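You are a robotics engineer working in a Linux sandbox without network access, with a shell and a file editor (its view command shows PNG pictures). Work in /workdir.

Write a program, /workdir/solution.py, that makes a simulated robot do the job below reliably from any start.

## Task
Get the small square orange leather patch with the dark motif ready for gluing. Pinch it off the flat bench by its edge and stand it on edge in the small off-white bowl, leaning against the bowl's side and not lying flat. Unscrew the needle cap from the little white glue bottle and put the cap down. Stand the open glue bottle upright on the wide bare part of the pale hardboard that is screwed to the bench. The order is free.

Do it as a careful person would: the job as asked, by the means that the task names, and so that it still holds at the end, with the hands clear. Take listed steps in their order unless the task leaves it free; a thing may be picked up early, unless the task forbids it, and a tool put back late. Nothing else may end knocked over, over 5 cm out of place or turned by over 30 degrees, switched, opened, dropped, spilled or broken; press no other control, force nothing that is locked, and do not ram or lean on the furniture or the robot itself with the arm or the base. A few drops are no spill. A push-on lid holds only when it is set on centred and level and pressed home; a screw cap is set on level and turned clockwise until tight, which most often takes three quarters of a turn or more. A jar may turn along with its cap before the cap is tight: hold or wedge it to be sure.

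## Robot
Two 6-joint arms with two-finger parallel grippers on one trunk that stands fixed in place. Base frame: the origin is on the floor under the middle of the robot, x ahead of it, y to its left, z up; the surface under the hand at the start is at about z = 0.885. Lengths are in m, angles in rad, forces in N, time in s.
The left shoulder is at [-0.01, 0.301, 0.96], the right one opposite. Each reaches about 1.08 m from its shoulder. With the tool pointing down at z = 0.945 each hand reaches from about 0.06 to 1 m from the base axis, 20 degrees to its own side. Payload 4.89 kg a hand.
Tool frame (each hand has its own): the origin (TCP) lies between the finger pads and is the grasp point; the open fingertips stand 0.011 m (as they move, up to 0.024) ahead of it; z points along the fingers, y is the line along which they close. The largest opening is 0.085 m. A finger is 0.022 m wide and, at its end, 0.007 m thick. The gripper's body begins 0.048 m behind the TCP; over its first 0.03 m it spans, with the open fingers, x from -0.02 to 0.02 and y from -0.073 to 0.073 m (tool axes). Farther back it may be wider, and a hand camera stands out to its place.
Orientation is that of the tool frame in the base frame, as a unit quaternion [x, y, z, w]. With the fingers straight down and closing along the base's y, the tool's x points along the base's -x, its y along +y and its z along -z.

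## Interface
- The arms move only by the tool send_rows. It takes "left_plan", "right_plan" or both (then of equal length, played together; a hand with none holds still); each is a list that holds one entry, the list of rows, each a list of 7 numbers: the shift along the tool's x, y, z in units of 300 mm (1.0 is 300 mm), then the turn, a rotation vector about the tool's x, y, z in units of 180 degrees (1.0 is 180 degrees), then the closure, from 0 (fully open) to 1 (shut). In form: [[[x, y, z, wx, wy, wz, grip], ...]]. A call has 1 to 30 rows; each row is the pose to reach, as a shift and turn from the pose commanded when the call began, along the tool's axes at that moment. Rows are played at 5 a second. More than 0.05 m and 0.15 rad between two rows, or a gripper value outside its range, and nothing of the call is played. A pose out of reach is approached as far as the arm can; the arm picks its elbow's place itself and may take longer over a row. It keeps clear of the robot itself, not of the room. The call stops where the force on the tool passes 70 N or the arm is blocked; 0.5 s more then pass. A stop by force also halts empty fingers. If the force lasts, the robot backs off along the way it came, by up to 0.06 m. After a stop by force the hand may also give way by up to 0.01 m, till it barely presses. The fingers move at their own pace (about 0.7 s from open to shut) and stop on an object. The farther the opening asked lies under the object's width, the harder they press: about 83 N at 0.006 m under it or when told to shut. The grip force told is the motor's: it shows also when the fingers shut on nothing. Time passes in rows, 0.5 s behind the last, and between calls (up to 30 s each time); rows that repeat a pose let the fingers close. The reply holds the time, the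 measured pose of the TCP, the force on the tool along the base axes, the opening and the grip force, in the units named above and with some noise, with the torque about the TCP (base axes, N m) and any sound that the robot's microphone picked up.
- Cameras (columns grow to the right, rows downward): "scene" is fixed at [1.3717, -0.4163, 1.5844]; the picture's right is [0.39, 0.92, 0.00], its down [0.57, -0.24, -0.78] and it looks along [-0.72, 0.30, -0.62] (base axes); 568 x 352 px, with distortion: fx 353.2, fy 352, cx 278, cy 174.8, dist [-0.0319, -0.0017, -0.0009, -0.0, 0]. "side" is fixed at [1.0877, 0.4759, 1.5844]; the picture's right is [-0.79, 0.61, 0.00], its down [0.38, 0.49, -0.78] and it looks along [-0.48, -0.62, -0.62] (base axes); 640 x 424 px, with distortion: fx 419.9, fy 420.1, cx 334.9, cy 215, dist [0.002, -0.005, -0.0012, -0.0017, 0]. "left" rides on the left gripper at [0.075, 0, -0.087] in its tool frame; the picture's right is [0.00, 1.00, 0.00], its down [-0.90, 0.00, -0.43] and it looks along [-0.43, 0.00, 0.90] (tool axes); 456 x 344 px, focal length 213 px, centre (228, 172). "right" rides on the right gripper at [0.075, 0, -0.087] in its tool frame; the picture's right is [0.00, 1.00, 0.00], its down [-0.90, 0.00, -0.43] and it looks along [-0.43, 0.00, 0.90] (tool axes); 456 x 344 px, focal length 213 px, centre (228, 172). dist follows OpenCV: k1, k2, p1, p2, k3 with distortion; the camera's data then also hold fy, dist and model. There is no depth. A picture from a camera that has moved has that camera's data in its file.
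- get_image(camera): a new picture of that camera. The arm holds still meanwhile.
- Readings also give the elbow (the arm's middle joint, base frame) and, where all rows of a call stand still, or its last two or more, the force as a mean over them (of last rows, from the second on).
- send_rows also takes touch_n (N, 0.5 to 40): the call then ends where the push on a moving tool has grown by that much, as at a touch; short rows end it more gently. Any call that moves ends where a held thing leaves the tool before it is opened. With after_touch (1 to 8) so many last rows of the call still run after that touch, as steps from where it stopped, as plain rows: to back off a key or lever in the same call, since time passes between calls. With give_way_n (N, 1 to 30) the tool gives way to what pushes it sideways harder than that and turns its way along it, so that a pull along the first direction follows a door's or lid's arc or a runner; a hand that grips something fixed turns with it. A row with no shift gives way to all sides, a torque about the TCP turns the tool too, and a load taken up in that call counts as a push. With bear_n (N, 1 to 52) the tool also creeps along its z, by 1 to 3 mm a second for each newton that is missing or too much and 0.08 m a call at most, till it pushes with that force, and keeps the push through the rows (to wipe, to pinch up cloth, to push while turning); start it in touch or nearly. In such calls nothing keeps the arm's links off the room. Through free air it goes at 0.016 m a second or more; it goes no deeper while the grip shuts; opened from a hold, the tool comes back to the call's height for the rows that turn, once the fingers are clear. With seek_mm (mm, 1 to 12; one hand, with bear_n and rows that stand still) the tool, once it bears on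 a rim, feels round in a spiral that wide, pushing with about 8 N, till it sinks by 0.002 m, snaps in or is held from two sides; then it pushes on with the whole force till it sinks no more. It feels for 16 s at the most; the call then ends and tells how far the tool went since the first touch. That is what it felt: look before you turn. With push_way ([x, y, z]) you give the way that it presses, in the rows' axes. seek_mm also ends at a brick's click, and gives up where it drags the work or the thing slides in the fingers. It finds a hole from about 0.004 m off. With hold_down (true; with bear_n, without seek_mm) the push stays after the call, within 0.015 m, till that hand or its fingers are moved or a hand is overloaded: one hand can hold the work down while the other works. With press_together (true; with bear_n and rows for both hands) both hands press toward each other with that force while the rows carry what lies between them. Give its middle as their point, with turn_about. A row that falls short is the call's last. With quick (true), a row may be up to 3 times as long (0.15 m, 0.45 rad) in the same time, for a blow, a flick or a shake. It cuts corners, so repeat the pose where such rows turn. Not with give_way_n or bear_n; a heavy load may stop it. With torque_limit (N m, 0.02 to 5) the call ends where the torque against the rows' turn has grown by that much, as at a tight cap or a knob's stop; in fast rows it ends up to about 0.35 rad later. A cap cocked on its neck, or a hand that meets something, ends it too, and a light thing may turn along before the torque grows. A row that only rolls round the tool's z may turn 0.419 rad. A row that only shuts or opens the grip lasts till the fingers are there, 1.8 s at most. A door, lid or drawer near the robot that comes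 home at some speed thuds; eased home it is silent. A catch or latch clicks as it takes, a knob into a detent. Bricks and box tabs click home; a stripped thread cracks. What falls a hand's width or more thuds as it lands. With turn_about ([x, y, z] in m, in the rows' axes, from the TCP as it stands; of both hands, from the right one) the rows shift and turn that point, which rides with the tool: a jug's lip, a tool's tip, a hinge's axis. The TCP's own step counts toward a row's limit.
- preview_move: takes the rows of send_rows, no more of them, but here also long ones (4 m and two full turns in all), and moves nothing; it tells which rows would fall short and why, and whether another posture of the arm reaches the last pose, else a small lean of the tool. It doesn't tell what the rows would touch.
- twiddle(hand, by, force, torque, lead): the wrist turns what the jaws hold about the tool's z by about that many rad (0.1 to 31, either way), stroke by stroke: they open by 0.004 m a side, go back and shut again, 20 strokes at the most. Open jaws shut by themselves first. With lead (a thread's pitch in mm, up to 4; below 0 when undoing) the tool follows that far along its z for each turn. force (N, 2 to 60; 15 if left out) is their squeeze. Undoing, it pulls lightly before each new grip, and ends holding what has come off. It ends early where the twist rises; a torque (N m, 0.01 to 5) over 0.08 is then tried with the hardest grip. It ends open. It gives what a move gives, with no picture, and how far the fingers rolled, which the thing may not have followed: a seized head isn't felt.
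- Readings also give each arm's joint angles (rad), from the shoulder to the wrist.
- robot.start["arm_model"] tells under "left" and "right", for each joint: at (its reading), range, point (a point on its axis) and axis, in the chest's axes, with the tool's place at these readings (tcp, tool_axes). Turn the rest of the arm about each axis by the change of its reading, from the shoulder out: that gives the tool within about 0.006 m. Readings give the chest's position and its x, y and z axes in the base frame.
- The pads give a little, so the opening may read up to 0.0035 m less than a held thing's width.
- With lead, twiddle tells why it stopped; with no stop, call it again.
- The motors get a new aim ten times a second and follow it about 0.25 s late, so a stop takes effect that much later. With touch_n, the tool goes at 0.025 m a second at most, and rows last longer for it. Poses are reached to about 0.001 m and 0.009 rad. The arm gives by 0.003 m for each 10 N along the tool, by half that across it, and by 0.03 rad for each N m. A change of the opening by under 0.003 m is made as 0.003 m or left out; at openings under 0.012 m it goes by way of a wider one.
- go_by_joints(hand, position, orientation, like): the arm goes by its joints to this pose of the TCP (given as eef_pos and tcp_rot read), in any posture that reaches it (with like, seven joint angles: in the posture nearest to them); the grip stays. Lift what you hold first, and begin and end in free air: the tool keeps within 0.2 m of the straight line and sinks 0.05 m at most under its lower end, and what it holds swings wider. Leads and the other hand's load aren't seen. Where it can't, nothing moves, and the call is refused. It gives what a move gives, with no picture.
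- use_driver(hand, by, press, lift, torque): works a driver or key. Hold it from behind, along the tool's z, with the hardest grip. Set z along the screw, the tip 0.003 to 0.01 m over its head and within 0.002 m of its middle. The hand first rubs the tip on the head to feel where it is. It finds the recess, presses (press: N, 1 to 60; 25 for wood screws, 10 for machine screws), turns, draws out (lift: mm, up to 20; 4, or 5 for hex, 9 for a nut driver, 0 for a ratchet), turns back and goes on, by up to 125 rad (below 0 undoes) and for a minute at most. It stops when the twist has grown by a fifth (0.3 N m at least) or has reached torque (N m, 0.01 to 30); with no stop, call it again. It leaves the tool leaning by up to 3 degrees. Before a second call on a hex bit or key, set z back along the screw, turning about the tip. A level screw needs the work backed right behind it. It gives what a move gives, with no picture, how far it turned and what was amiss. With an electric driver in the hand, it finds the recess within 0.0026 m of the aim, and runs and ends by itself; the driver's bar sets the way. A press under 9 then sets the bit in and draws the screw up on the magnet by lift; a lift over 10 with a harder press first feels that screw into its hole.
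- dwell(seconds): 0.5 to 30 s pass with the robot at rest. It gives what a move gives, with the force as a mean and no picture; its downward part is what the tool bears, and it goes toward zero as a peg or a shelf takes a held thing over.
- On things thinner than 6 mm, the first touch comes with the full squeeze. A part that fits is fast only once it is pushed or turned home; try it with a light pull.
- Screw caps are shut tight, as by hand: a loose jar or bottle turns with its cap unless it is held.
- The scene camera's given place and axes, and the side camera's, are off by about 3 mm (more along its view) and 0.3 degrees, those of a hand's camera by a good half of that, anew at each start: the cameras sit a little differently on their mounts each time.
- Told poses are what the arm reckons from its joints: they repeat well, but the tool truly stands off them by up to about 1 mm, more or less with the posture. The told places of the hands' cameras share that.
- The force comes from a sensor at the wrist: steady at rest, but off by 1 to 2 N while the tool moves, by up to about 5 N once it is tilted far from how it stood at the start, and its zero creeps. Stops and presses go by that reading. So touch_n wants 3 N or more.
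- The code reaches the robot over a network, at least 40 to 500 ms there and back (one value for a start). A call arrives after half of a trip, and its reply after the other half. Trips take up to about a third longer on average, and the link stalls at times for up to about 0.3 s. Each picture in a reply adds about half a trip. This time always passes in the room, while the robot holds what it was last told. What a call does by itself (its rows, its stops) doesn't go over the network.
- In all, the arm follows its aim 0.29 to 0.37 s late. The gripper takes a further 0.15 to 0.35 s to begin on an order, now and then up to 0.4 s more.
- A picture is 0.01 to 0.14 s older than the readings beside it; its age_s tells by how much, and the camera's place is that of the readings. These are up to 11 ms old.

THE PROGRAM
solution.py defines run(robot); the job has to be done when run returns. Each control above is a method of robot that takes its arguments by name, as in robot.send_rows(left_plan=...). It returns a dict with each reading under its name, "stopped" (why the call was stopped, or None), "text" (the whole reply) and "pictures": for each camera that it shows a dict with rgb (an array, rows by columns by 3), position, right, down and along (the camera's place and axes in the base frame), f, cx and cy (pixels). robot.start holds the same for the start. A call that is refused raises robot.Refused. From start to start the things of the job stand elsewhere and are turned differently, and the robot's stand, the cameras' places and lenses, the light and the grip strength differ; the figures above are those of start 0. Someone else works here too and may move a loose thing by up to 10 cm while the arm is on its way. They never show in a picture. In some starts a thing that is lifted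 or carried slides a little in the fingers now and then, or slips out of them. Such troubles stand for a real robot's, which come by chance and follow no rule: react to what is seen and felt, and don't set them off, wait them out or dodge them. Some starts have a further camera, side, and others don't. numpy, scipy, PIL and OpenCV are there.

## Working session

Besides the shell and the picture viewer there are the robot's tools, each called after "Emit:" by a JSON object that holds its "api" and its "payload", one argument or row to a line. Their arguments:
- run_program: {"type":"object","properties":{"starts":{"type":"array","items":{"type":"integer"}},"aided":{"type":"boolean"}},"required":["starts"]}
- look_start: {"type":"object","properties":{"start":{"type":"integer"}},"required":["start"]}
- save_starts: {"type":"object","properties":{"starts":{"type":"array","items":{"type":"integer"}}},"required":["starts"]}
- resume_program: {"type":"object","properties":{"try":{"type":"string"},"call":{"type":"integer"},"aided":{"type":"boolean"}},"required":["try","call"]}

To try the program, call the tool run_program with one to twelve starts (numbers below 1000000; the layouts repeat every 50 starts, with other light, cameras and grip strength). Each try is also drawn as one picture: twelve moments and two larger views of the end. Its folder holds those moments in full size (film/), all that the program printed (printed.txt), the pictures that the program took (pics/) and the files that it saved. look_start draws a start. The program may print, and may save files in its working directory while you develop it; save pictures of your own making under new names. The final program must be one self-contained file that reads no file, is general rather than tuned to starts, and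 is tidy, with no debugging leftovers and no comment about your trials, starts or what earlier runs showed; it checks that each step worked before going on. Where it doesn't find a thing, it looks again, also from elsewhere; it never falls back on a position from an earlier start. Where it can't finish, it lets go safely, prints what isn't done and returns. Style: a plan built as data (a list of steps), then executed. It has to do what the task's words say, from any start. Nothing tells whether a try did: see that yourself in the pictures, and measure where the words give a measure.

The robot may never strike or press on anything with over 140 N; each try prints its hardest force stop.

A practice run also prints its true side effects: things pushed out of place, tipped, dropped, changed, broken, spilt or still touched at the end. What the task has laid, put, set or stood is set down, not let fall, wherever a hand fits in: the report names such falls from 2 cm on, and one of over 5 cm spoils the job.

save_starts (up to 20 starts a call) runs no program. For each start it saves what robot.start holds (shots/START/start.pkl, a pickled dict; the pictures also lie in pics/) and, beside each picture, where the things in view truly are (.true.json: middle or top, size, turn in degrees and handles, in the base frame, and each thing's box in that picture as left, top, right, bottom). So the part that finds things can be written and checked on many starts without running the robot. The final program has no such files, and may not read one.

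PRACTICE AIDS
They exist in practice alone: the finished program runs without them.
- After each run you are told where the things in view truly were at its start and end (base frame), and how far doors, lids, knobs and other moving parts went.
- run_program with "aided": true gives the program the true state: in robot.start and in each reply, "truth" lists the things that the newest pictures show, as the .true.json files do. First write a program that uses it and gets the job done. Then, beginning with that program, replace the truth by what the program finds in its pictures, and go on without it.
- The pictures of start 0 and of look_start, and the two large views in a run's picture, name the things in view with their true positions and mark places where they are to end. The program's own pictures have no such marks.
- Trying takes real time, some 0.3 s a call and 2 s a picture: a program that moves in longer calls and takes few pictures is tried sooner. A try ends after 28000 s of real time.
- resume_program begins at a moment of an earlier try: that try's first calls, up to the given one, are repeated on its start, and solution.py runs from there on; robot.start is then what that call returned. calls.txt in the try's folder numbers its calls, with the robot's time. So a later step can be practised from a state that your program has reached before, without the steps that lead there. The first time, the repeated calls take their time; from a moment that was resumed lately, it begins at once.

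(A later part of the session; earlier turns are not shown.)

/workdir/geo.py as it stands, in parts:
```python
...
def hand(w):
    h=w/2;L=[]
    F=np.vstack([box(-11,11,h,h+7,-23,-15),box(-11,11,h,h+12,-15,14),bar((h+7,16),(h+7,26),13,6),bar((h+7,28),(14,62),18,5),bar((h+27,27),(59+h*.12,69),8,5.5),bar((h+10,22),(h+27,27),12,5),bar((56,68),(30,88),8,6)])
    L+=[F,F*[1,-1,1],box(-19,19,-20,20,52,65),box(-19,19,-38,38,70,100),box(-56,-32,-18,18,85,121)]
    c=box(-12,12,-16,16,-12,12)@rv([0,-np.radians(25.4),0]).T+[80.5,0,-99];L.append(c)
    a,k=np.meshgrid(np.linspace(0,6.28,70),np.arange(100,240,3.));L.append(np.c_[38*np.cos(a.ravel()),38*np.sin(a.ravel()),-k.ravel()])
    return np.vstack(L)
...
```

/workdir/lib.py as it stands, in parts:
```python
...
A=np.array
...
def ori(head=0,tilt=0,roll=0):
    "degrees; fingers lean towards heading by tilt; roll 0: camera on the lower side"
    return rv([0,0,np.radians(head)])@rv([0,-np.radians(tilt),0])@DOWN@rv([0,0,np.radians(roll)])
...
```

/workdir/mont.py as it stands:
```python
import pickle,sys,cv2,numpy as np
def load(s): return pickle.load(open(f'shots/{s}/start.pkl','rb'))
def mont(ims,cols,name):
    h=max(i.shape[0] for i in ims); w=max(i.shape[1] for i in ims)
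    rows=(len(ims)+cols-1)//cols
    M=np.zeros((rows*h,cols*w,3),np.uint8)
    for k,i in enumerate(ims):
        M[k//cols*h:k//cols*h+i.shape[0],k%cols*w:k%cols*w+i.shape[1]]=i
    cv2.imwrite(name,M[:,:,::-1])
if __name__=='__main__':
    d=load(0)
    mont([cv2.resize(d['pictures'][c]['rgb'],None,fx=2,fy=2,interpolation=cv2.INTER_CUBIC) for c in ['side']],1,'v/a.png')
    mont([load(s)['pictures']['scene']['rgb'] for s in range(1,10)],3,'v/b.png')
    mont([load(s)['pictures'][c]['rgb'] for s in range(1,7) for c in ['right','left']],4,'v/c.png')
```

Emit:
{"api": "resume_program", "payload": {
  "try": "012_start0",
  "call": 35,
  "aided": true
}}

```text
start 0: the program ran to its end; ended at 89 s after 41 calls; force stops 0; side effects: glue bottle is still touched; glue bottle/cap is still touched; picture: runs/014_start0/film.png
truly, at the start (base frame, m): square leather patch middle [0.518, -0.206, 0.886], turned -45.0 degrees; dye dish middle [0.361, -0.402, 0.903], turned 79.0 degrees; glue bottle middle [0.988, 0.091, 0.923], turned -90.0 degrees; bare hardboard top [0.76, -0.425, 0.888], turned -90.0 degrees; lever punch ram middle [0.76, -0.675, 1.066], slid to -0.0 (shut 0.0, open 0.036); lever punch lever middle [0.788, -0.729, 1.221], turned to -0.0 degrees (shut 0.0, open 90.0); rosette tooling stamp middle [0.725, -0.556, 0.893], turned -90.0 degrees; luggage tag blank middle [0.705, -0.815, 0.887], turned -80.0 degrees; sandpaper piece middle [0.905, -0.512, 0.888], its own corners [[0.877, -0.504, 0.888], [0.899, -0.543, 0.888], [0.933, -0.518, 0.888], [0.911, -0.482, 0.888]], 100% lying open
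truly, at the end (base frame, m): square leather patch middle [0.518, -0.206, 0.886], turned -45.0 degrees; dye dish middle [0.361, -0.402, 0.903], turned 79.0 degrees; glue bottle middle [0.691, -0.396, 0.921], turned -129.0 degrees; bare hardboard top [0.76, -0.425, 0.888], turned -90.0 degrees; needle cap middle [0.692, -0.394, 1.01], turned -41.0 degrees; rosette tooling stamp middle [0.725, -0.556, 0.893], turned -90.0 degrees; camouflage wallet blank middle [0.778, -0.154, 0.892], turned -104.0 degrees; sandpaper piece middle [0.905, -0.512, 0.888], its own corners [[0.877, -0.504, 0.888], [0.899, -0.543, 0.888], [0.933, -0.518, 0.888], [0.911, -0.482, 0.888]], 100% lying open; lever punch ram middle [0.76, -0.675, 1.066], slid to -0.0 (shut 0.0, open 0.036); sandpaper strip middle [0.975, -0.396, 0.894], its own corners [[0.933, -0.389, 0.888], [0.911, -0.407, 0.888], [1.032, -0.429, 0.888], [1.008, -0.382, 0.888]], 77% lying open; leather tab middle [1.01, -0.278, 0.891], turned -103.0 degrees; leather tab middle [1.011, -0.277, 0.898], turned -104.0 degrees; leather tab middle [1.011, -0.276, 0.9], turned -103.0 degrees; leather tab middle [1.011, -0.275, 0.911], turned -104.0 degrees; leather tab middle [1.011, -0.276, 0.904], turned -103.0 degrees; leather tab middle [1.011, -0.273, 0.921], turned -104.0 degrees
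truly, parts that move: lever punch ram slides from 0 (shut) to 36 (open) mm: -0 at the start, -0 to -0 on the way, -0 at the end; lever punch lever turns from 0 (shut) to 90 (open) degrees: -0 at the start, -0 to -0 on the way, -0 at the end
 turn z 0.9724 zl 0.9166 F [-2.6, -2.1, 2.3] FL [3.3, 0.2, 0.1] w 0.018 0.921 0 -124.0 (0.967, -37.0)
 pull z 0.975 zl 0.919 F [-2.0, -1.9, -4.6] FL [2.4, 1.5, 3.6] w 0.018 0.924 0 -124.0 (0.969, -37.0)
 turn z 0.9727 zl 0.9169 F [-1.6, 0.4, -0.1] FL [2.3, -0.9, 0.9] w 0.0191 0.921 2 -127.0 (0.968, 50.0)
 pull z 0.9759 zl 0.9195 F [-2.1, 0.7, -6.4] FL [2.6, -2.0, 5.3] w 0.0191 0.924 2 -127.0 (0.971, 50.0)
 turn z 0.9734 zl 0.9167 F [-0.6, -0.9, 0.0] FL [0.5, 0.6, 0.3] w 0.018 0.921 1 -128.0 (0.969, 140.0)
 pull z 0.9766 zl 0.9199 F [-0.7, -0.8, -6.0] FL [1.5, 0.1, 5.3] w 0.018 0.924 1 -128.0 (0.972, 139.0)
 turn z 0.9733 zl 0.9167 F [-3.3, -1.6, 0.4] FL [3.8, 0.1, 0.3] w 0.0191 0.921 1 -128.0 (0.97, -131.0)
 pull z 0.9763 zl 0.9197 F [-2.5, -1.3, -5.6] FL [2.8, 0.3, 5.1] w 0.0191 0.924 1 -128.0 (0.973, -131.0)
 turn z 0.9737 zl 0.9166 F [-2.6, -0.3, 0.2] FL [2.9, 0.1, -0.2] w 0.0184 0.921 0 -128.0 (0.97, -41.0)
 pull z 0.98 zl 0.9168 F [-0.4, 0.1, -0.2] FL [0.4, -1.2, -0.4] w 0.0184 0.921 0 -129.0 (0.976, -41.0)
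up z 1.0141 zl 0.9168 F [-0.4, 0.3, -0.2] FL [0.9, -0.9, -0.3] w 0.0184 0.921 0 -129.0 (1.01, -41.0)
```

```bash
cd /workdir
cat > t.py <<'E'
from geo import *
H,C=hand(29),hand(26)
for th in (45,48,50,52,55):
  for r in (16,19):
    R=ori(0,th);P=H@R.T;h=5-P[:,2].min();P=P+[-r,0,h];T=cKDTree(P)
    o=[T.query(C@ori(al).T+[0,0,83])[0].min().round() for al in (0,10,20,30,40,45,55)]
    s=np.linspace(0,50,501);L=(np.c_[r+0*s,0*s,s-h])@R;ok=(abs(L[:,0])<11)&(L[:,2]<23)
    print(th,r,round(h,1),A(o),'contact',s[ok].min(),s[ok].max(),'wrist1 z',round(888+h+242*np.cos(np.radians(th))-100*np.sin(np.radians(th))))
from mont import *
mont([load(12)['pictures'][c]['rgb'] for c in ('right','left','side')],3,'v/a.png')
E
python3 t.py; grep -o '{"name": "square[^}]*}' shots/12/pics/000_right.true.json; python3 - <<'E'
import pickle
for s in range(40):
    d=pickle.load(open(f'/workdir/shots/{s}/start.pkl','rb'))
    for c,p in d['pictures'].items():
        if c in('left','right') and ('dist' in p or p['f']!=213.3): print(s,c,p.keys())
        if p.get('model','radial')!='radial':print(s,c,p['model'])
E
```

```text
45 16 29.0 [9. 6. 3. 5. 4. 5. 0.] contact 12.600000000000001 28.5 wrist1 z 1017
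45 19 29.0 [11.  9.  6.  6.  6.  7.  1.] contact 15.600000000000001 25.5 wrist1 z 1017
48 16 28.6 [10.  7.  5.  5.  6.  7.  1.] contact 12.0 28.900000000000002 wrist1 z 1004
48 19 28.6 [13. 10.  8.  7.  8.  9.  3.] contact 15.3 26.200000000000003 wrist1 z 1004
50 16 28.2 [12.  8.  6.  6.  7.  8.  3.] contact 11.5 29.1 wrist1 z 995
50 19 28.2 [14. 11.  9.  8.  9. 10.  5.] contact 15.100000000000001 26.6 wrist1 z 995
52 16 27.8 [13. 10.  7.  7.  8.  9.  5.] contact 11.0 29.200000000000003 wrist1 z 986
52 19 27.8 [16. 12. 10.  9. 10. 11.  7.] contact 14.8 26.900000000000002 wrist1 z 986
55 16 28.0 [14. 11.  9.  8.  9. 10.  8.] contact 10.8 30.200000000000003 wrist1 z 973
55 19 28.0 [17. 14. 11. 10. 11. 12. 10.] contact 15.100000000000001 28.1 wrist1 z 973
{"name": "square leather patch", "centre": [0.499, -0.174, 0.888], "size": [0.061, 0.063, 0.002], "yaw": -176.0, "tilt": 3, "foot_top_z": [0.885, 0.89], "box": [255, 97, 291, 132]}
```

View /workdir/v/a.png

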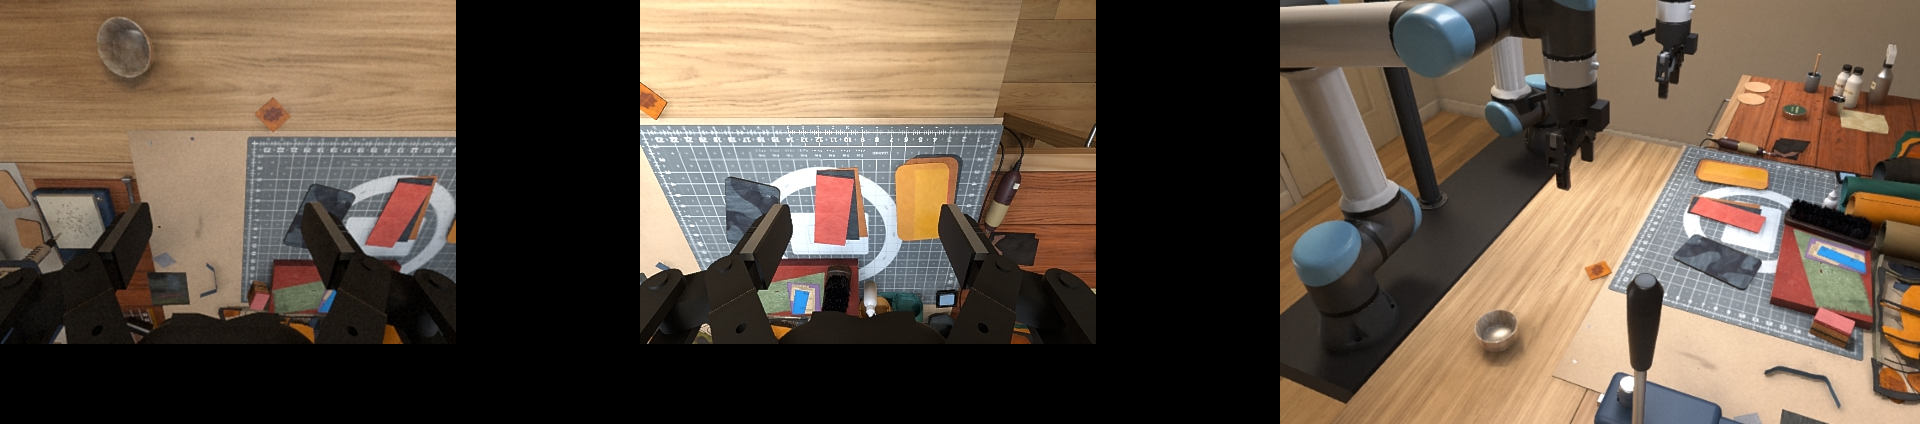

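```bash
cd /workdir; df -h . | tail -1
cat > p1_core.py <<'E'
"""Gets the leather patch and the glue bottle ready for gluing.

The left hand stands the bottle on the hardboard and holds it there while the
right hand unscrews the cap and sets it down. Then one hand pinches the patch
by its edges and leans it against the side of the bowl. Everything is found
with the hand cameras. Lengths are in m and angles in degrees.
"""
import cv2
import numpy as np
from scipy import ndimage, optimize
from scipy.spatial.transform import Rotation

UP = np.array([0.0, 0.0, 1.0])

# The surfaces and the things on them.
BENCH_Z, BOARD_Z, MAT_Z = 0.885, 0.888, 0.890
PATCH_LENGTH, PATCH_WIDTH, PATCH_THICK = 0.0485, 0.042, 0.002
BOWL_RADIUS, BOWL_RIM_Z, BOWL_FLOOR_Z = 0.038, BENCH_Z + 0.035, BENCH_Z + 0.006
COLLAR_FOOT = 0.058

# The hand, in its own frame.
FULL_OPENING = 0.085
TIP = 0.023
PAD_CORNER = np.array([0.011, 0.0, 0.0215])
CAMERA_PLACE = np.array([0.075, 0.0, -0.087])
CAMERA_PITCH = 25.4
HAND_BALLS = np.array([  # x, y, z, radius
    [0.0, 0.0, -0.075, 0.030], [0.0, 0.0, -0.125, 0.040], [0.0, 0.0, -0.180, 0.040],
    [0.0, 0.050, -0.065, 0.022], [0.0, -0.050, -0.065, 0.022],
    [0.0, 0.040, -0.030, 0.020], [0.0, -0.040, -0.030, 0.020],
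    [0.0, 0.030, -0.005, 0.014], [0.0, -0.030, -0.005, 0.014],
    [0.004, 0.028, 0.013, 0.010], [0.004, -0.028, 0.013, 0.010],
    [0.081, 0.0, -0.099, 0.022], [-0.044, 0.0, -0.103, 0.026]])
LINK_RADIUS = 0.055
TRAVEL_Z = 1.04


class Trouble(Exception):
    """A step did not work out."""


# ---------------------------------------------------------------- geometry

def vec(x, y, z=0.0):
    return np.array([x, y, z], float)


def flat(heading):
    """Level unit vector with this heading."""
    return vec(np.cos(np.radians(heading)), np.sin(np.radians(heading)))


def heading_of(v):
    return np.degrees(np.arctan2(v[1], v[0]))


def at_height(p, z):
    return vec(p[0], p[1], z)


def apart(a, b):
    """Level distance between two points."""
    return np.hypot(a[0] - b[0], a[1] - b[1])


def spin(rotvec):
    return cv2.Rodrigues(np.asarray(rotvec, float))[0]


def turn_between(a, b):
    """Rotation vector, in the axes a, that leads to the axes b."""
    return Rotation.from_matrix(a.T @ b).as_rotvec()


def tool_axes(heading, tilt=0.0):
    """Fingers down, then leant towards the heading; the camera is behind."""
    return (spin(UP * np.radians(heading)) @ spin([0.0, -np.radians(tilt), 0.0])
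            @ np.diag([-1.0, 1.0, -1.0]))


def viewpoint(point, heading, tilt, distance, above=10.0):
    """Tool pose whose camera sees the point so many degrees above its middle."""
    axes = tool_axes(heading, tilt)
    ray = tool_axes(heading, tilt + CAMERA_PITCH - above)[:, 2]
    return point - distance * ray - axes @ CAMERA_PLACE, axes


# ---------------------------------------------------------------- the arms

class Arm:
    """One arm: its kinematics, its moves and its camera."""

    JOINTS = [0, 1, 3, 4, 5, 6]

    def __init__(self, robot, side, readings):
        self.robot, self.side, self.readings = robot, side, readings
        model = robot.start["arm_model"][side]
        chest = np.array(readings["chest position"])
        self.rest = np.array(model["at"])
        self.limits = np.array(model["range"])[self.JOINTS]
        self.points = np.array(model["point"]) + chest
        self.pivots = np.array(model["axis"])
        self.rest_tcp = np.array(model["tcp"]) + chest
        self.rest_axes = Rotation.from_matrix(np.array(model["tool_axes"]).T).as_matrix()
        self.base = self.points[0]
        self.closure = 0.0
        self.aim = self.pose

    def read(self, name):
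        return np.array(self.readings[f"{self.side}_{name}"])

    @property
    def pose(self):
        return self.read("eef_pos"), Rotation.from_quat(self.read("tcp_rot")).as_matrix()

    def bearing(self, point):
        return heading_of(point - self.base)

    def holds(self, width):
        """Whether the jaws press on something about this wide."""
        return self.read("gripper_force") > 6 and abs(self.read("gripper_width") - width) < 0.0035

    def forward(self, angles):
        """Tool pose, and a point and the direction of each joint's axis."""
        turn, shift, points, pivots = np.eye(3), np.zeros(3), [], []
        for j in self.JOINTS:
            points.append(turn @ self.points[j] + shift)
            pivots.append(turn @ self.pivots[j])
            step = spin(self.pivots[j] * (angles[j] - self.rest[j]))
            shift = shift + turn @ (self.points[j] - step @ self.points[j])
            turn = turn @ step
        return turn @ self.rest_tcp + shift, turn @ self.rest_axes, np.array(points), np.array(pivots)

    def solve(self, place, axes):
        """Joint angles for a pose in the usual posture, or None if out of reach."""
        angles = self.rest.copy()
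        angles[0] += self.pivots[0, 2] * np.radians(self.bearing(place) - self.bearing(self.rest_tcp))
        for _ in range(50):
            tcp, now, points, pivots = self.forward(angles)
            off = np.r_[place - tcp, 0.3 * now @ turn_between(now, axes)]
            if np.linalg.norm(off) < 2e-4:
                break
            jac = np.vstack([np.cross(pivots, tcp - points).T, 0.3 * pivots.T])
            step = np.linalg.solve(jac.T @ jac + 1e-4 * np.eye(6), jac.T @ off)
            angles[self.JOINTS] += step / max(1.0, 2.5 * np.abs(step).max())
            angles[3] = max(angles[3], 0.1)
            angles[5] = np.clip(angles[5], 0.2, np.pi - 0.2)
        else:
            return None
        angles[6] = (angles[6] + np.pi) % (2 * np.pi) - np.pi
        used = angles[self.JOINTS]
        inside = np.all(used > self.limits[:, 0] + 0.06) and np.all(used < self.limits[:, 1] - 0.06)
        return angles if inside and angles[3] > 0.3 else None

    def room(self, place, axes, obstacles=()):
        """Least gap that a pose leaves to the bench, the arm's own base and upright
        cylinders (middle, radius, top); negative if the pose is out of reach."""
        angles = self.solve(place, axes)
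        if angles is None:
            return -1.0
        joints = self.forward(angles)[2]
        links = np.vstack([np.linspace(joints[k], joints[k + 1], 4) for k in (2, 3, 4)])
        balls = np.vstack([place + HAND_BALLS[:, :3] @ axes.T, links])
        radii = np.r_[HAND_BALLS[:, 3], np.full(len(links), LINK_RADIUS)]
        gaps = [links[:, 2].min() - LINK_RADIUS - MAT_Z,
                np.min(np.hypot(*(balls[:len(HAND_BALLS)] - self.base)[:, :2].T)) - 0.16]
        for middle, radius, top in obstacles:
            beside = np.maximum(np.hypot(*(balls - middle)[:, :2].T) - radius, 0)
            gaps.append(np.min(np.hypot(beside, np.maximum(balls[:, 2] - top, 0)) - radii))
        return min(gaps)

    def send(self, rows, **options):
        reply = self.robot.send_rows(**{f"{self.side}_plan": [rows]}, **options)
        self.readings.update(reply)
        return reply["stopped"]

    def move(self, place=None, axes=None, step=0.04, turn=0.12, hold=1, loaded=False, **options):
        """Straight move that eases in and out; returns why it was stopped, if it was.
        A loaded arm gives way, so its rows start from the last aim, not the reading."""
        start, start_axes = self.aim if loaded else self.pose
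        place = start if place is None else place
        axes = start_axes if axes is None else axes
        swing = turn_between(start_axes, axes)
        count = int(max(np.linalg.norm(place - start) / step, np.linalg.norm(swing) / turn)) + 1
        pace = np.ones(count) if count < 3 else np.r_[0.3, 0.7, np.ones(count - 1), 0.6, 0.25]
        shares = np.r_[np.cumsum(pace) / pace.sum(), np.ones(hold)]
        poses = [(start + s * (place - start), start_axes @ spin(s * swing)) for s in shares]
        for first in range(0, len(poses), 24):
            part = poses[first:first + 24]
            rows = [np.r_[start_axes.T @ (p - start) / 0.3, turn_between(start_axes, a) / np.pi,
                          self.closure].tolist() for p, a in part]
            stopped = self.send(rows, **options)
            if stopped:
                self.aim = self.pose
                return stopped
            self.aim = start, start_axes = part[-1]
        return None

    def go(self, place=None, axes=None, **options):
        """A move that has to arrive."""
        stopped = self.move(place, axes, **options)
        if stopped or np.linalg.norm(self.pose[0] - self.aim[0]) > 0.012:
            raise Trouble(f"the {self.side} hand did not get where it should: {stopped}")

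    def shift(self, by, **options):
        self.go(self.pose[0] + by, **options)

    def travel(self, place, axes, height=TRAVEL_Z):
        """Go to a pose by way of a safe height, rolling the way the wrist allows."""
        goal = self.solve(place, axes)
        if goal is None:
            raise Trouble(f"a pose is out of the {self.side} arm's reach")
        here = self.pose[0]
        if here[2] < height - 0.005:
            self.go(at_height(here, height))
        over = at_height(place, max(place[2], height))
        now = self.read("joint angles")
        if abs(goal[6] - now[6]) > 1.5:
            self.go((self.pose[0] + over) / 2, self.forward((goal + now) / 2)[1], hold=0)
        self.go(over, axes)
        if over[2] > place[2]:
            self.go(place, axes)

    def touch_down(self, z, spare, force=3.0):
        """Lower until something bears the hand, expected with the TCP at height z."""
        here = self.pose[0]
        if here[2] > z + spare + 0.002:
            if self.move(at_height(here, z + spare), step=0.005, hold=0, touch_n=force + 3):
                return True
        return bool(self.move(at_height(here, z - spare), step=0.0012, hold=0, touch_n=force))

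    def jaws(self, opening):
        self.closure = float(np.clip(1 - opening / FULL_OPENING, 0, 1))
        self.send([[0.0] * 6 + [self.closure]])

    def look(self):
        picture = self.robot.get_image(camera=self.side)["pictures"][self.side]
        return View(picture, self.pose, self.read("gripper_width"))

    def park(self):
        outward = np.sign(self.base[1])
        self.travel(self.base + vec(0.34, 0.04 * outward, 0.24), tool_axes(0))


E
cat > p2_vision.py <<'E'
class View:
    def __init__(self, picture, pose, opening):
        self.pose, self.opening = pose, opening

E
cat > dev_job0.py <<'E'
import json
LOG=[]
def run(robot):
    rd=dict(robot.start);L=Arm(robot,'left',rd);R=Arm(robot,'right',rd);T={}
    def look(a,tag):
        r=robot.get_image(camera=a.side)
        T.pop('needle cap',None)
        for t in r['truth']:T[t['name']]=t
        LOG.append(dict(tag=tag,side=a.side,p=a.pose[0].tolist(),R=a.pose[1].tolist(),w=float(a.read('gripper_width')),t=rd['t'],truth={k:T[k] for k in ('square leather patch','dye dish','glue bottle','needle cap','bare hardboard') if k in T}))
        json.dump(LOG,open('log.json','w'))
    C=lambda n:np.array(T[n]['centre'])
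    def bottle():return C('glue bottle')-UP*.033
    try:
        R.travel(vec(.37,-.33,1.28),tool_axes(0));look(R,'survey')
        L.travel(vec(.37,.15,1.28),tool_axes(0));look(L,'survey')
        R.travel(vec(.60,-.36,1.2),tool_axes(0));look(R,'board')
        corner=np.array(T['bare hardboard']['top'])+vec(-.1725,.1075)
        spot=corner+vec(.10,-.075);R.park()
        aim=at_height(corner+vec(.36,.38),.93)
        for hd in (5,-40):
            L.travel(*viewpoint(aim,hd,30,.33));look(L,'bottle far')
        L.jaws(.046);A=tool_axes(-25,45)
        for k in range(3):
            B=bottle();g=B+UP*.038-A[:,2]*.012
            L.travel(g-A[:,2]*.12,A);look(L,'bottle mid');L.go(g-A[:,2]*.06);look(L,'bottle near')
            if apart(B,bottle())<.004:break
            print('bottle moved')
        L.go(g,step=.005,touch_n=6);look(L,'bottle at');L.jaws(.0265)
        off=A.T@(B-L.pose[0])
        L.shift(vec(-.01,.005,.02),step=.01);look(L,'bottle held')
        L.go(at_height(corner+vec(.19,.42),g[2]+.022),step=.03);look(L,'bottle held')
        A=tool_axes(-58,45);p=spot-A@off
        L.go(p+UP*.022,A,step=.03);look(L,'bottle over')
        print('bottle',np.round(A.T@(bottle()-L.pose[0])-off,3),T['glue bottle']['tilt'],L.holds(.03))
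        if not L.touch_down(p[2],.01):print('no touch')
        L.jaws(.046);L.shift(-A[:,2]*.07,step=.01);look(L,'bottle set')
        R.jaws(.028)
        for hd in (-148,32):
            R.travel(spot+UP*.17,tool_axes(hd),1.1);look(R,'bottle top')
        B=bottle();A=tool_axes(-58,50);p=B-flat(-58)*.019+UP*.0285
        L.go(p-A[:,2]*.04,A);L.go(p,step=.005,touch_n=6);look(L,'bottle low');L.jaws(.026)
        R.go(B+UP*.14,tool_axes(-98));look(R,'cap above');p=B+UP*.083
        R.go(p,step=.005,touch_n=6)
        for k in range(12):
            R.jaws(.013);p=p+UP*.0006
            R.move(p,tool_axes(-18),turn=.14,loaded=True,torque_limit=2);z=L.pose[0][2]
            R.move(p+UP*.005,loaded=True,hold=3);rise=L.pose[0][2]-z
            if rise<.001:break
            R.move(p,loaded=True);R.jaws(.028);R.move(p,tool_axes(-98),loaded=True,turn=.14)
        R.go(p+UP*.016,step=.004,touch_n=5);look(R,'cap held');look(L,'bottle open')
        q=spot+vec(.08,0);R.go(at_height(q,p[2]+.016),tool_axes(-58),step=.02);look(R,'cap held')
        ok=R.touch_down(BOARD_Z+.025,.008);print('strokes',k+1,'cap',ok,R.holds(.0185),R.pose[0][2]);R.jaws(.03);R.shift(UP*.1,step=.015)
        L.jaws(.046);L.shift(-A[:,2]*.08,step=.01);look(L,'bottle done');L.park()
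        R.travel(*viewpoint(spot+vec(.04,0,.03),-90,15,.2));look(R,'bottle done');print(T['glue bottle']['centre'],T['glue bottle']['tilt'],T.get('needle cap',{}).get('centre'),T.get('needle cap',{}).get('tilt'))
        D=C('dye dish');R.jaws(.085);R.travel(*viewpoint(D,R.bearing(D),0,.2));look(R,'bowl')
        for att in range(3):
            D=C('dye dish');P=at_height(C('square leather patch'),BENCH_Z);best=[]
            for a in (R,L):
                for hd in (T['square leather patch']['yaw']+42,T['square leather patch']['yaw']+222):
                    A=tool_axes(hd,45);c=P-flat(hd)*.018-A@PAD_CORNER
                    if max(a.room(at_height(D,.95)-flat(a.bearing(D)+x)*.007,tool_axes(a.bearing(D)+x,-30)) for x in (0,90,-90))<0:continue
                    s=min(a.room(c,A,[(D,.038,.92)]),a.room(c+UP*.13,A),.02)
                    if s>0:best.append((s+(.002 if a is R else 0)-.002*abs(a.solve(c,A)[6]),hd,a,c,A))
            _,hd,a,c,A=max(best,key=lambda b:b[0]);(L if a is R else R).park()
            a.jaws(.05);a.travel(*viewpoint(P,hd,0,.17));look(a,'patch top')
            a.travel(c+UP*.04,A,1.0);look(a,'patch near')
            if apart(P,C('square leather patch'))>.003:print('patch moved');continue
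            a.touch_down(c[2],.005,4);a.move(a.pose[0]-UP*.001);look(a,'patch at');a.jaws(.039)
            foot=A.T@(P+UP*.001+flat(hd)*.024-a.pose[0]);mid=A.T@(P+UP*.001-a.pose[0])
            a.move(a.pose[0]+UP*.04,step=.01);look(a,'patch held')
            if not a.holds(.042):print('missed',a.read('gripper_width'));continue
            opts=[(abs(q[6]-a.read('joint angles')[6]),h) for h in range(0,360,20) for q in [a.solve(at_height(D,.95),tool_axes(h,-30))] if q is not None and a.room(at_height(D,.95),tool_axes(h,-30))>.01 and a.solve(at_height(D,1.03),tool_axes(h,-30)) is not None]
            hd=min(opts)[1];A=tool_axes(hd,-30)
            a.travel(*viewpoint(at_height(D,.92),hd,-15,.15,12),1.0);look(a,'bowl held')
            print(a.side,'patch',np.round(a.pose[1].T@(C('square leather patch')-a.pose[0])-mid,3),T['square leather patch']['tilt'],a.holds(.042),'bowl',np.round(C('dye dish')-D,3))
            if not a.holds(.042):continue
            D=at_height(C('dye dish'),BOWL_FLOOR_Z);p=D-flat(hd)*.015-A@foot
            a.travel(p+UP*.04,A,1.0);look(a,'bowl over')
            a.touch_down(p[2],.005);z=a.pose[0][2];a.shift(UP*.0008);a.shift(-flat(hd)*.006,step=.002);a.touch_down(z,.002);look(a,'patch in')
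            a.jaws(.047);look(a,'patch free');a.shift(-A[:,2]*.06,step=.008);look(a,'patch left');a.jaws(.085)
            a.travel(*viewpoint(at_height(D,.91),hd,-50,.17),1.0) if a.solve(*viewpoint(at_height(D,.91),hd,-50,.17)) is not None else 0
            look(a,'patch check');print('floor',round(z-p[2],4),'tilt',T['square leather patch']['tilt'],np.round(C('dye dish')-D,3)[:2]);a.park();break
    except Trouble as e:print('TROUBLE',e)
E
cat p1_core.py p2_vision.py dev_job0.py > solution.py
```

```text
/dev/vda        252G  1.6G   80G   2% /
```

Emit:
{"api": "run_program", "payload": {
  "starts": [1,2],
  "aided": true
}}

```text
start 1: the program ran to its end; ended at 254 s after 140 calls; force stops 0; side effects: none; picture: runs/015_start1/film.png
truly, at the start (base frame, m): square leather patch middle [0.368, -0.161, 0.886], turned -35.0 degrees; dye dish middle [0.513, -0.044, 0.903], turned 91.0 degrees; glue bottle middle [0.988, 0.191, 0.923], turned -90.0 degrees; bare hardboard top [0.76, -0.325, 0.888], turned -90.0 degrees; leather pocket strip middle [0.753, 0.134, 0.89], turned -86.0 degrees; leather pocket strip middle [0.756, 0.125, 0.892], turned -90.0 degrees; leather pocket strip middle [0.765, 0.113, 0.894], turned -98.0 degrees; leather pocket strip middle [0.767, 0.112, 0.895], turned -98.0 degrees; lever punch ram middle [0.76, -0.575, 1.066], slid to -0.0 (shut 0.0, open 0.036); rounded leather panel middle [0.746, 0.292, 0.896], turned -85.0 degrees; rounded leather panel middle [0.736, 0.306, 0.893], turned -86.0 degrees; rounded leather panel middle [0.73, 0.313, 0.891], turned -89.0 degrees
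truly, at the end (base frame, m): square leather patch middle [0.486, -0.044, 0.912], turned -67.0 degrees; dye dish middle [0.51, -0.044, 0.903], turned 91.0 degrees; glue bottle middle [0.688, -0.292, 0.921], turned -126.0 degrees; bare hardboard top [0.76, -0.325, 0.888], turned -90.0 degrees; lever punch ram middle [0.76, -0.575, 1.066], slid to -0.0 (shut 0.0, open 0.036); lever punch lever middle [0.788, -0.629, 1.221], turned to -0.0 degrees (shut 0.0, open 90.0)
truly, parts that move: lever punch ram slides from 0 (shut) to 36 (open) mm: -0 at the start, -0 to -0 on the way, -0 at the end; lever punch lever turns from 0 (shut) to 90 (open) degrees: -0 at the start, -0 to -0 on the way, -0 at the end; sanding drum turns from 0 (shut) to 360 (open) degrees: 0 at the start, 0 to 0 on the way, 0 at the end
bottle [0. 0. 0.] 1 True
strokes 5 cap True True 0.9115
[0.688, -0.292, 0.921] 0 [0.77, -0.29, 0.908] 0
right patch [ 0.001  0.001 -0.   ] 61 True bowl [0. 0. 0.]
floor -0.0 tilt 73 [-0.003  0.   ]

start 2: the program ran to its end; ended at 347 s after 157 calls; force stops 0; side effects: none; picture: runs/015_start2/film.png
truly, at the start (base frame, m): square leather patch middle [0.307, 0.011, 0.886], turned 118.0 degrees; dye dish middle [0.452, -0.217, 0.903], turned -86.0 degrees; glue bottle middle [0.938, 0.141, 0.923], turned -90.0 degrees; bare hardboard top [0.71, -0.375, 0.888], turned -90.0 degrees; camouflage wallet blank middle [0.728, -0.104, 0.892], turned -104.0 degrees; rounded leather panel middle [0.696, 0.242, 0.896], turned -85.0 degrees; rounded leather panel middle [0.68, 0.263, 0.891], turned -89.0 degrees; rounded leather panel middle [0.686, 0.256, 0.893], turned -86.0 degrees; rounded leather panel middle [0.697, 0.247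, 0.894], turned -83.0 degrees; leather pocket strip middle [0.703, 0.084, 0.89], turned -86.0 degrees; leather pocket strip middle [0.706, 0.075, 0.892], turned -90.0 degrees; leather pocket strip middle [0.715, 0.063, 0.894], turned -98.0 degrees; leather pocket strip middle [0.717, 0.062, 0.895], turned -98.0 degrees; rosette tooling stamp middle [0.675, -0.506, 0.893], turned -90.0 degrees
truly, at the end (base frame, m): square leather patch middle [0.446, -0.191, 0.913], turned 31.0 degrees; dye dish middle [0.451, -0.215, 0.903], turned -87.0 degrees; glue bottle middle [0.639, -0.341, 0.921], turned -93.0 degrees; bare hardboard top [0.71, -0.375, 0.888], turned -90.0 degrees; lever punch ram middle [0.71, -0.625, 1.066], slid to -0.0 (shut 0.0, open 0.036); lever punch lever middle [0.738, -0.679, 1.221], turned to -0.0 degrees (shut 0.0, open 90.0); rosette tooling stamp middle [0.675, -0.506, 0.893], turned -90.0 degrees; rotary tool middle [0.676, 0.397, 0.9], turned -6.0 degrees
truly, parts that move: lever punch ram slides from 0 (shut) to 36 (open) mm: -0 at the start, -0 to -0 on the way, -0 at the end; lever punch lever turns from 0 (shut) to 90 (open) degrees: -0 at the start, -0 to -0 on the way, -0 at the end; sanding drum turns from 0 (shut) to 360 (open) degrees: 0 at the start, 0 to 0 on the way, 0 at the end
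bottle [0.    0.001 0.001] 0 True
strokes 5 cap True True 0.9129
[0.639, -0.341, 0.921] 0 [0.718, -0.339, 0.908] 0
missed 0.0393
right patch [-0.001 -0.    -0.   ] 61 True bowl [0. 0. 0.]
floor -0.001 tilt 73 [-0.001  0.002]
```

```bash
cd /workdir; ls
ls runs/015_start2 ; python3 - <<'E'
import json,glob
for s in (1,2):
    L=json.load(open(f'/workdir/runs/015_start{s}/log.json'));F=[f for f in sorted(glob.glob(f'/workdir/runs/015_start{s}/pics/*.png')) if '/000_' not in f]
    print(len(L),len(F))
    if s==2:
      for l,f in zip(L,F):
        t=l['truth'];p=t['square leather patch'];b=t['glue bottle']
        print(f[-13:-4],l['t'],l['tag'],l['w'],[round(x,4) for x in l['p']],(p['centre'],p['yaw'],p['tilt']) if 'patch' in l['tag'] else (b['centre'],b['yaw'],b['tilt']))
E
```

```text
dev_job0.py
e1.py
e2.py
e3.py
e4.py
e5.py
geo.py
lib.py
m.py
meas.py
mont.py
p1_core.py
p2_vision.py
pics
runs
shots
solution.py
start0
t.py
tab.py
v
calls.txt
film
film.png
log.json
pics
printed.txt
solution.py
32 32
36 36
002_right 2.7 survey 0.0851 [0.3702, -0.3299, 1.2801] ([0.938, 0.141, 0.923], -90.0, 0)
/005_left 5.7 survey 0.0851 [0.3694, 0.1503, 1.2798] ([0.938, 0.141, 0.923], -90.0, 0)
007_right 9.5 board 0.0851 [0.5999, -0.3599, 1.1996] ([0.938, 0.141, 0.923], -90.0, 0)
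/011_left 17.2 bottle far 0.0851 [0.7717, 0.1014, 1.1245] ([0.938, 0.141, 0.923], -90.0, 0)
/014_left 21.1 bottle far 0.0851 [0.801, 0.1937, 1.1239] ([0.938, 0.141, 0.923], -90.0, 0)
/019_left 27.6 bottle mid 0.0465 [0.8531, 0.1814, 1.0214] ([0.938, 0.141, 0.923], -90.0, 0)
/021_left 30.0 bottle near 0.0465 [0.8913, 0.1621, 0.978] ([0.938, 0.141, 0.923], -90.0, 0)
/024_left 34.8 bottle at 0.0465 [0.9308, 0.1449, 0.937] ([0.938, 0.141, 0.923], -90.0, 0)
/027_left 39.5 bottle held 0.0297 [0.9214, 0.1497, 0.9574] ([0.929, 0.146, 0.943], -91.0, 0)
/030_left 43.3 bottle held 0.0297 [0.7273, 0.152, 0.9583] ([0.735, 0.149, 0.944], -91.0, 0)
/033_left 49.2 bottle over 0.0297 [0.6358, -0.3357, 0.9562] ([0.641, -0.343, 0.941], -123.0, 0)
/040_left 60.6 bottle set 0.0459 [0.6091, -0.294, 0.9847] ([0.641, -0.343, 0.921], -123.0, 0)
047_right 72.8 bottle top 0.0284 [0.6378, -0.3429, 1.0581] ([0.641, -0.343, 0.921], -123.0, 0)
054_right 85.9 bottle top 0.0284 [0.6363, -0.3424, 1.0584] ([0.641, -0.343, 0.921], -123.0, 0)
/058_left 91.8 bottle low 0.0459 [0.6309, -0.3272, 0.9171] ([0.641, -0.343, 0.921], -123.0, 0)
062_right 100.7 cap above 0.0284 [0.6417, -0.3432, 1.0281] ([0.641, -0.343, 0.921], -124.0, 0)
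101_right 176.5 cap held 0.0195 [0.641, -0.3428, 0.9897] ([0.639, -0.341, 0.921], -93.0, 0)
/102_left 176.5 bottle open 0.0287 [0.6304, -0.3273, 0.9176] ([0.639, -0.341, 0.921], -93.0, 0)
104_right 180.7 cap held 0.0195 [0.7181, -0.3425, 0.9902] ([0.64, -0.341, 0.921], -93.0, 0)
/113_left 199.2 bottle done 0.0465 [0.598, -0.2748, 0.9687] ([0.639, -0.341, 0.921], -93.0, 0)
120_right 213.4 bottle done 0.03 [0.677, -0.3368, 1.0261] ([0.639, -0.341, 0.921], -93.0, 0)
127_right 225.9 bowl 0.0851 [0.4716, -0.2073, 1.0086] ([0.639, -0.341, 0.921], -93.0, 0)
/134_left 239.6 patch top 0.0505 [0.3344, 0.0012, 0.9622] ([0.307, 0.011, 0.886], 118.0, 0)
/139_left 246.5 patch near 0.0505 [0.2836, 0.0193, 0.9479] ([0.307, 0.011, 0.886], 118.0, 0)
/143_left 254.7 patch at 0.0505 [0.2833, 0.0195, 0.9073] ([0.285, -0.055, 0.886], 121.0, 0)
/147_left 264.2 patch held 0.0393 [0.2834, 0.0198, 0.9463] ([0.285, -0.055, 0.886], 121.0, 0)
154_right 279.4 patch top 0.0502 [0.3137, -0.0638, 0.9621] ([0.285, -0.055, 0.886], 121.0, 0)
158_right 286.4 patch near 0.0502 [0.2611, -0.0474, 0.9479] ([0.285, -0.055, 0.886], 121.0, 0)
163_right 294.3 patch at 0.0505 [0.2608, -0.0474, 0.908] ([0.285, -0.055, 0.886], 121.0, 0)
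166_right 299.4 patch held 0.0419 [0.261, -0.0475, 0.9466] ([0.285, -0.056, 0.924], 121.0, 0)
170_right 307.6 bowl held 0.0419 [0.4611, -0.2702, 0.9665] ([0.639, -0.341, 0.921], -93.0, 0)
175_right 313.6 bowl over 0.0419 [0.4515, -0.2113, 0.9848] ([0.639, -0.341, 0.921], -93.0, 0)
182_right 325.9 patch in 0.0419 [0.4501, -0.2057, 0.9442] ([0.447, -0.191, 0.913], 26.0, 75)
184_right 328.1 patch free 0.0472 [0.4501, -0.2057, 0.9442] ([0.446, -0.191, 0.913], 31.0, 73)
186_right 332.1 patch left 0.0472 [0.4554, -0.2351, 0.9964] ([0.446, -0.191, 0.913], 31.0, 73)
190_right 338.8 patch check 0.0851 [0.4659, -0.2946, 0.9365] ([0.446, -0.191, 0.913], 31.0, 73)
```

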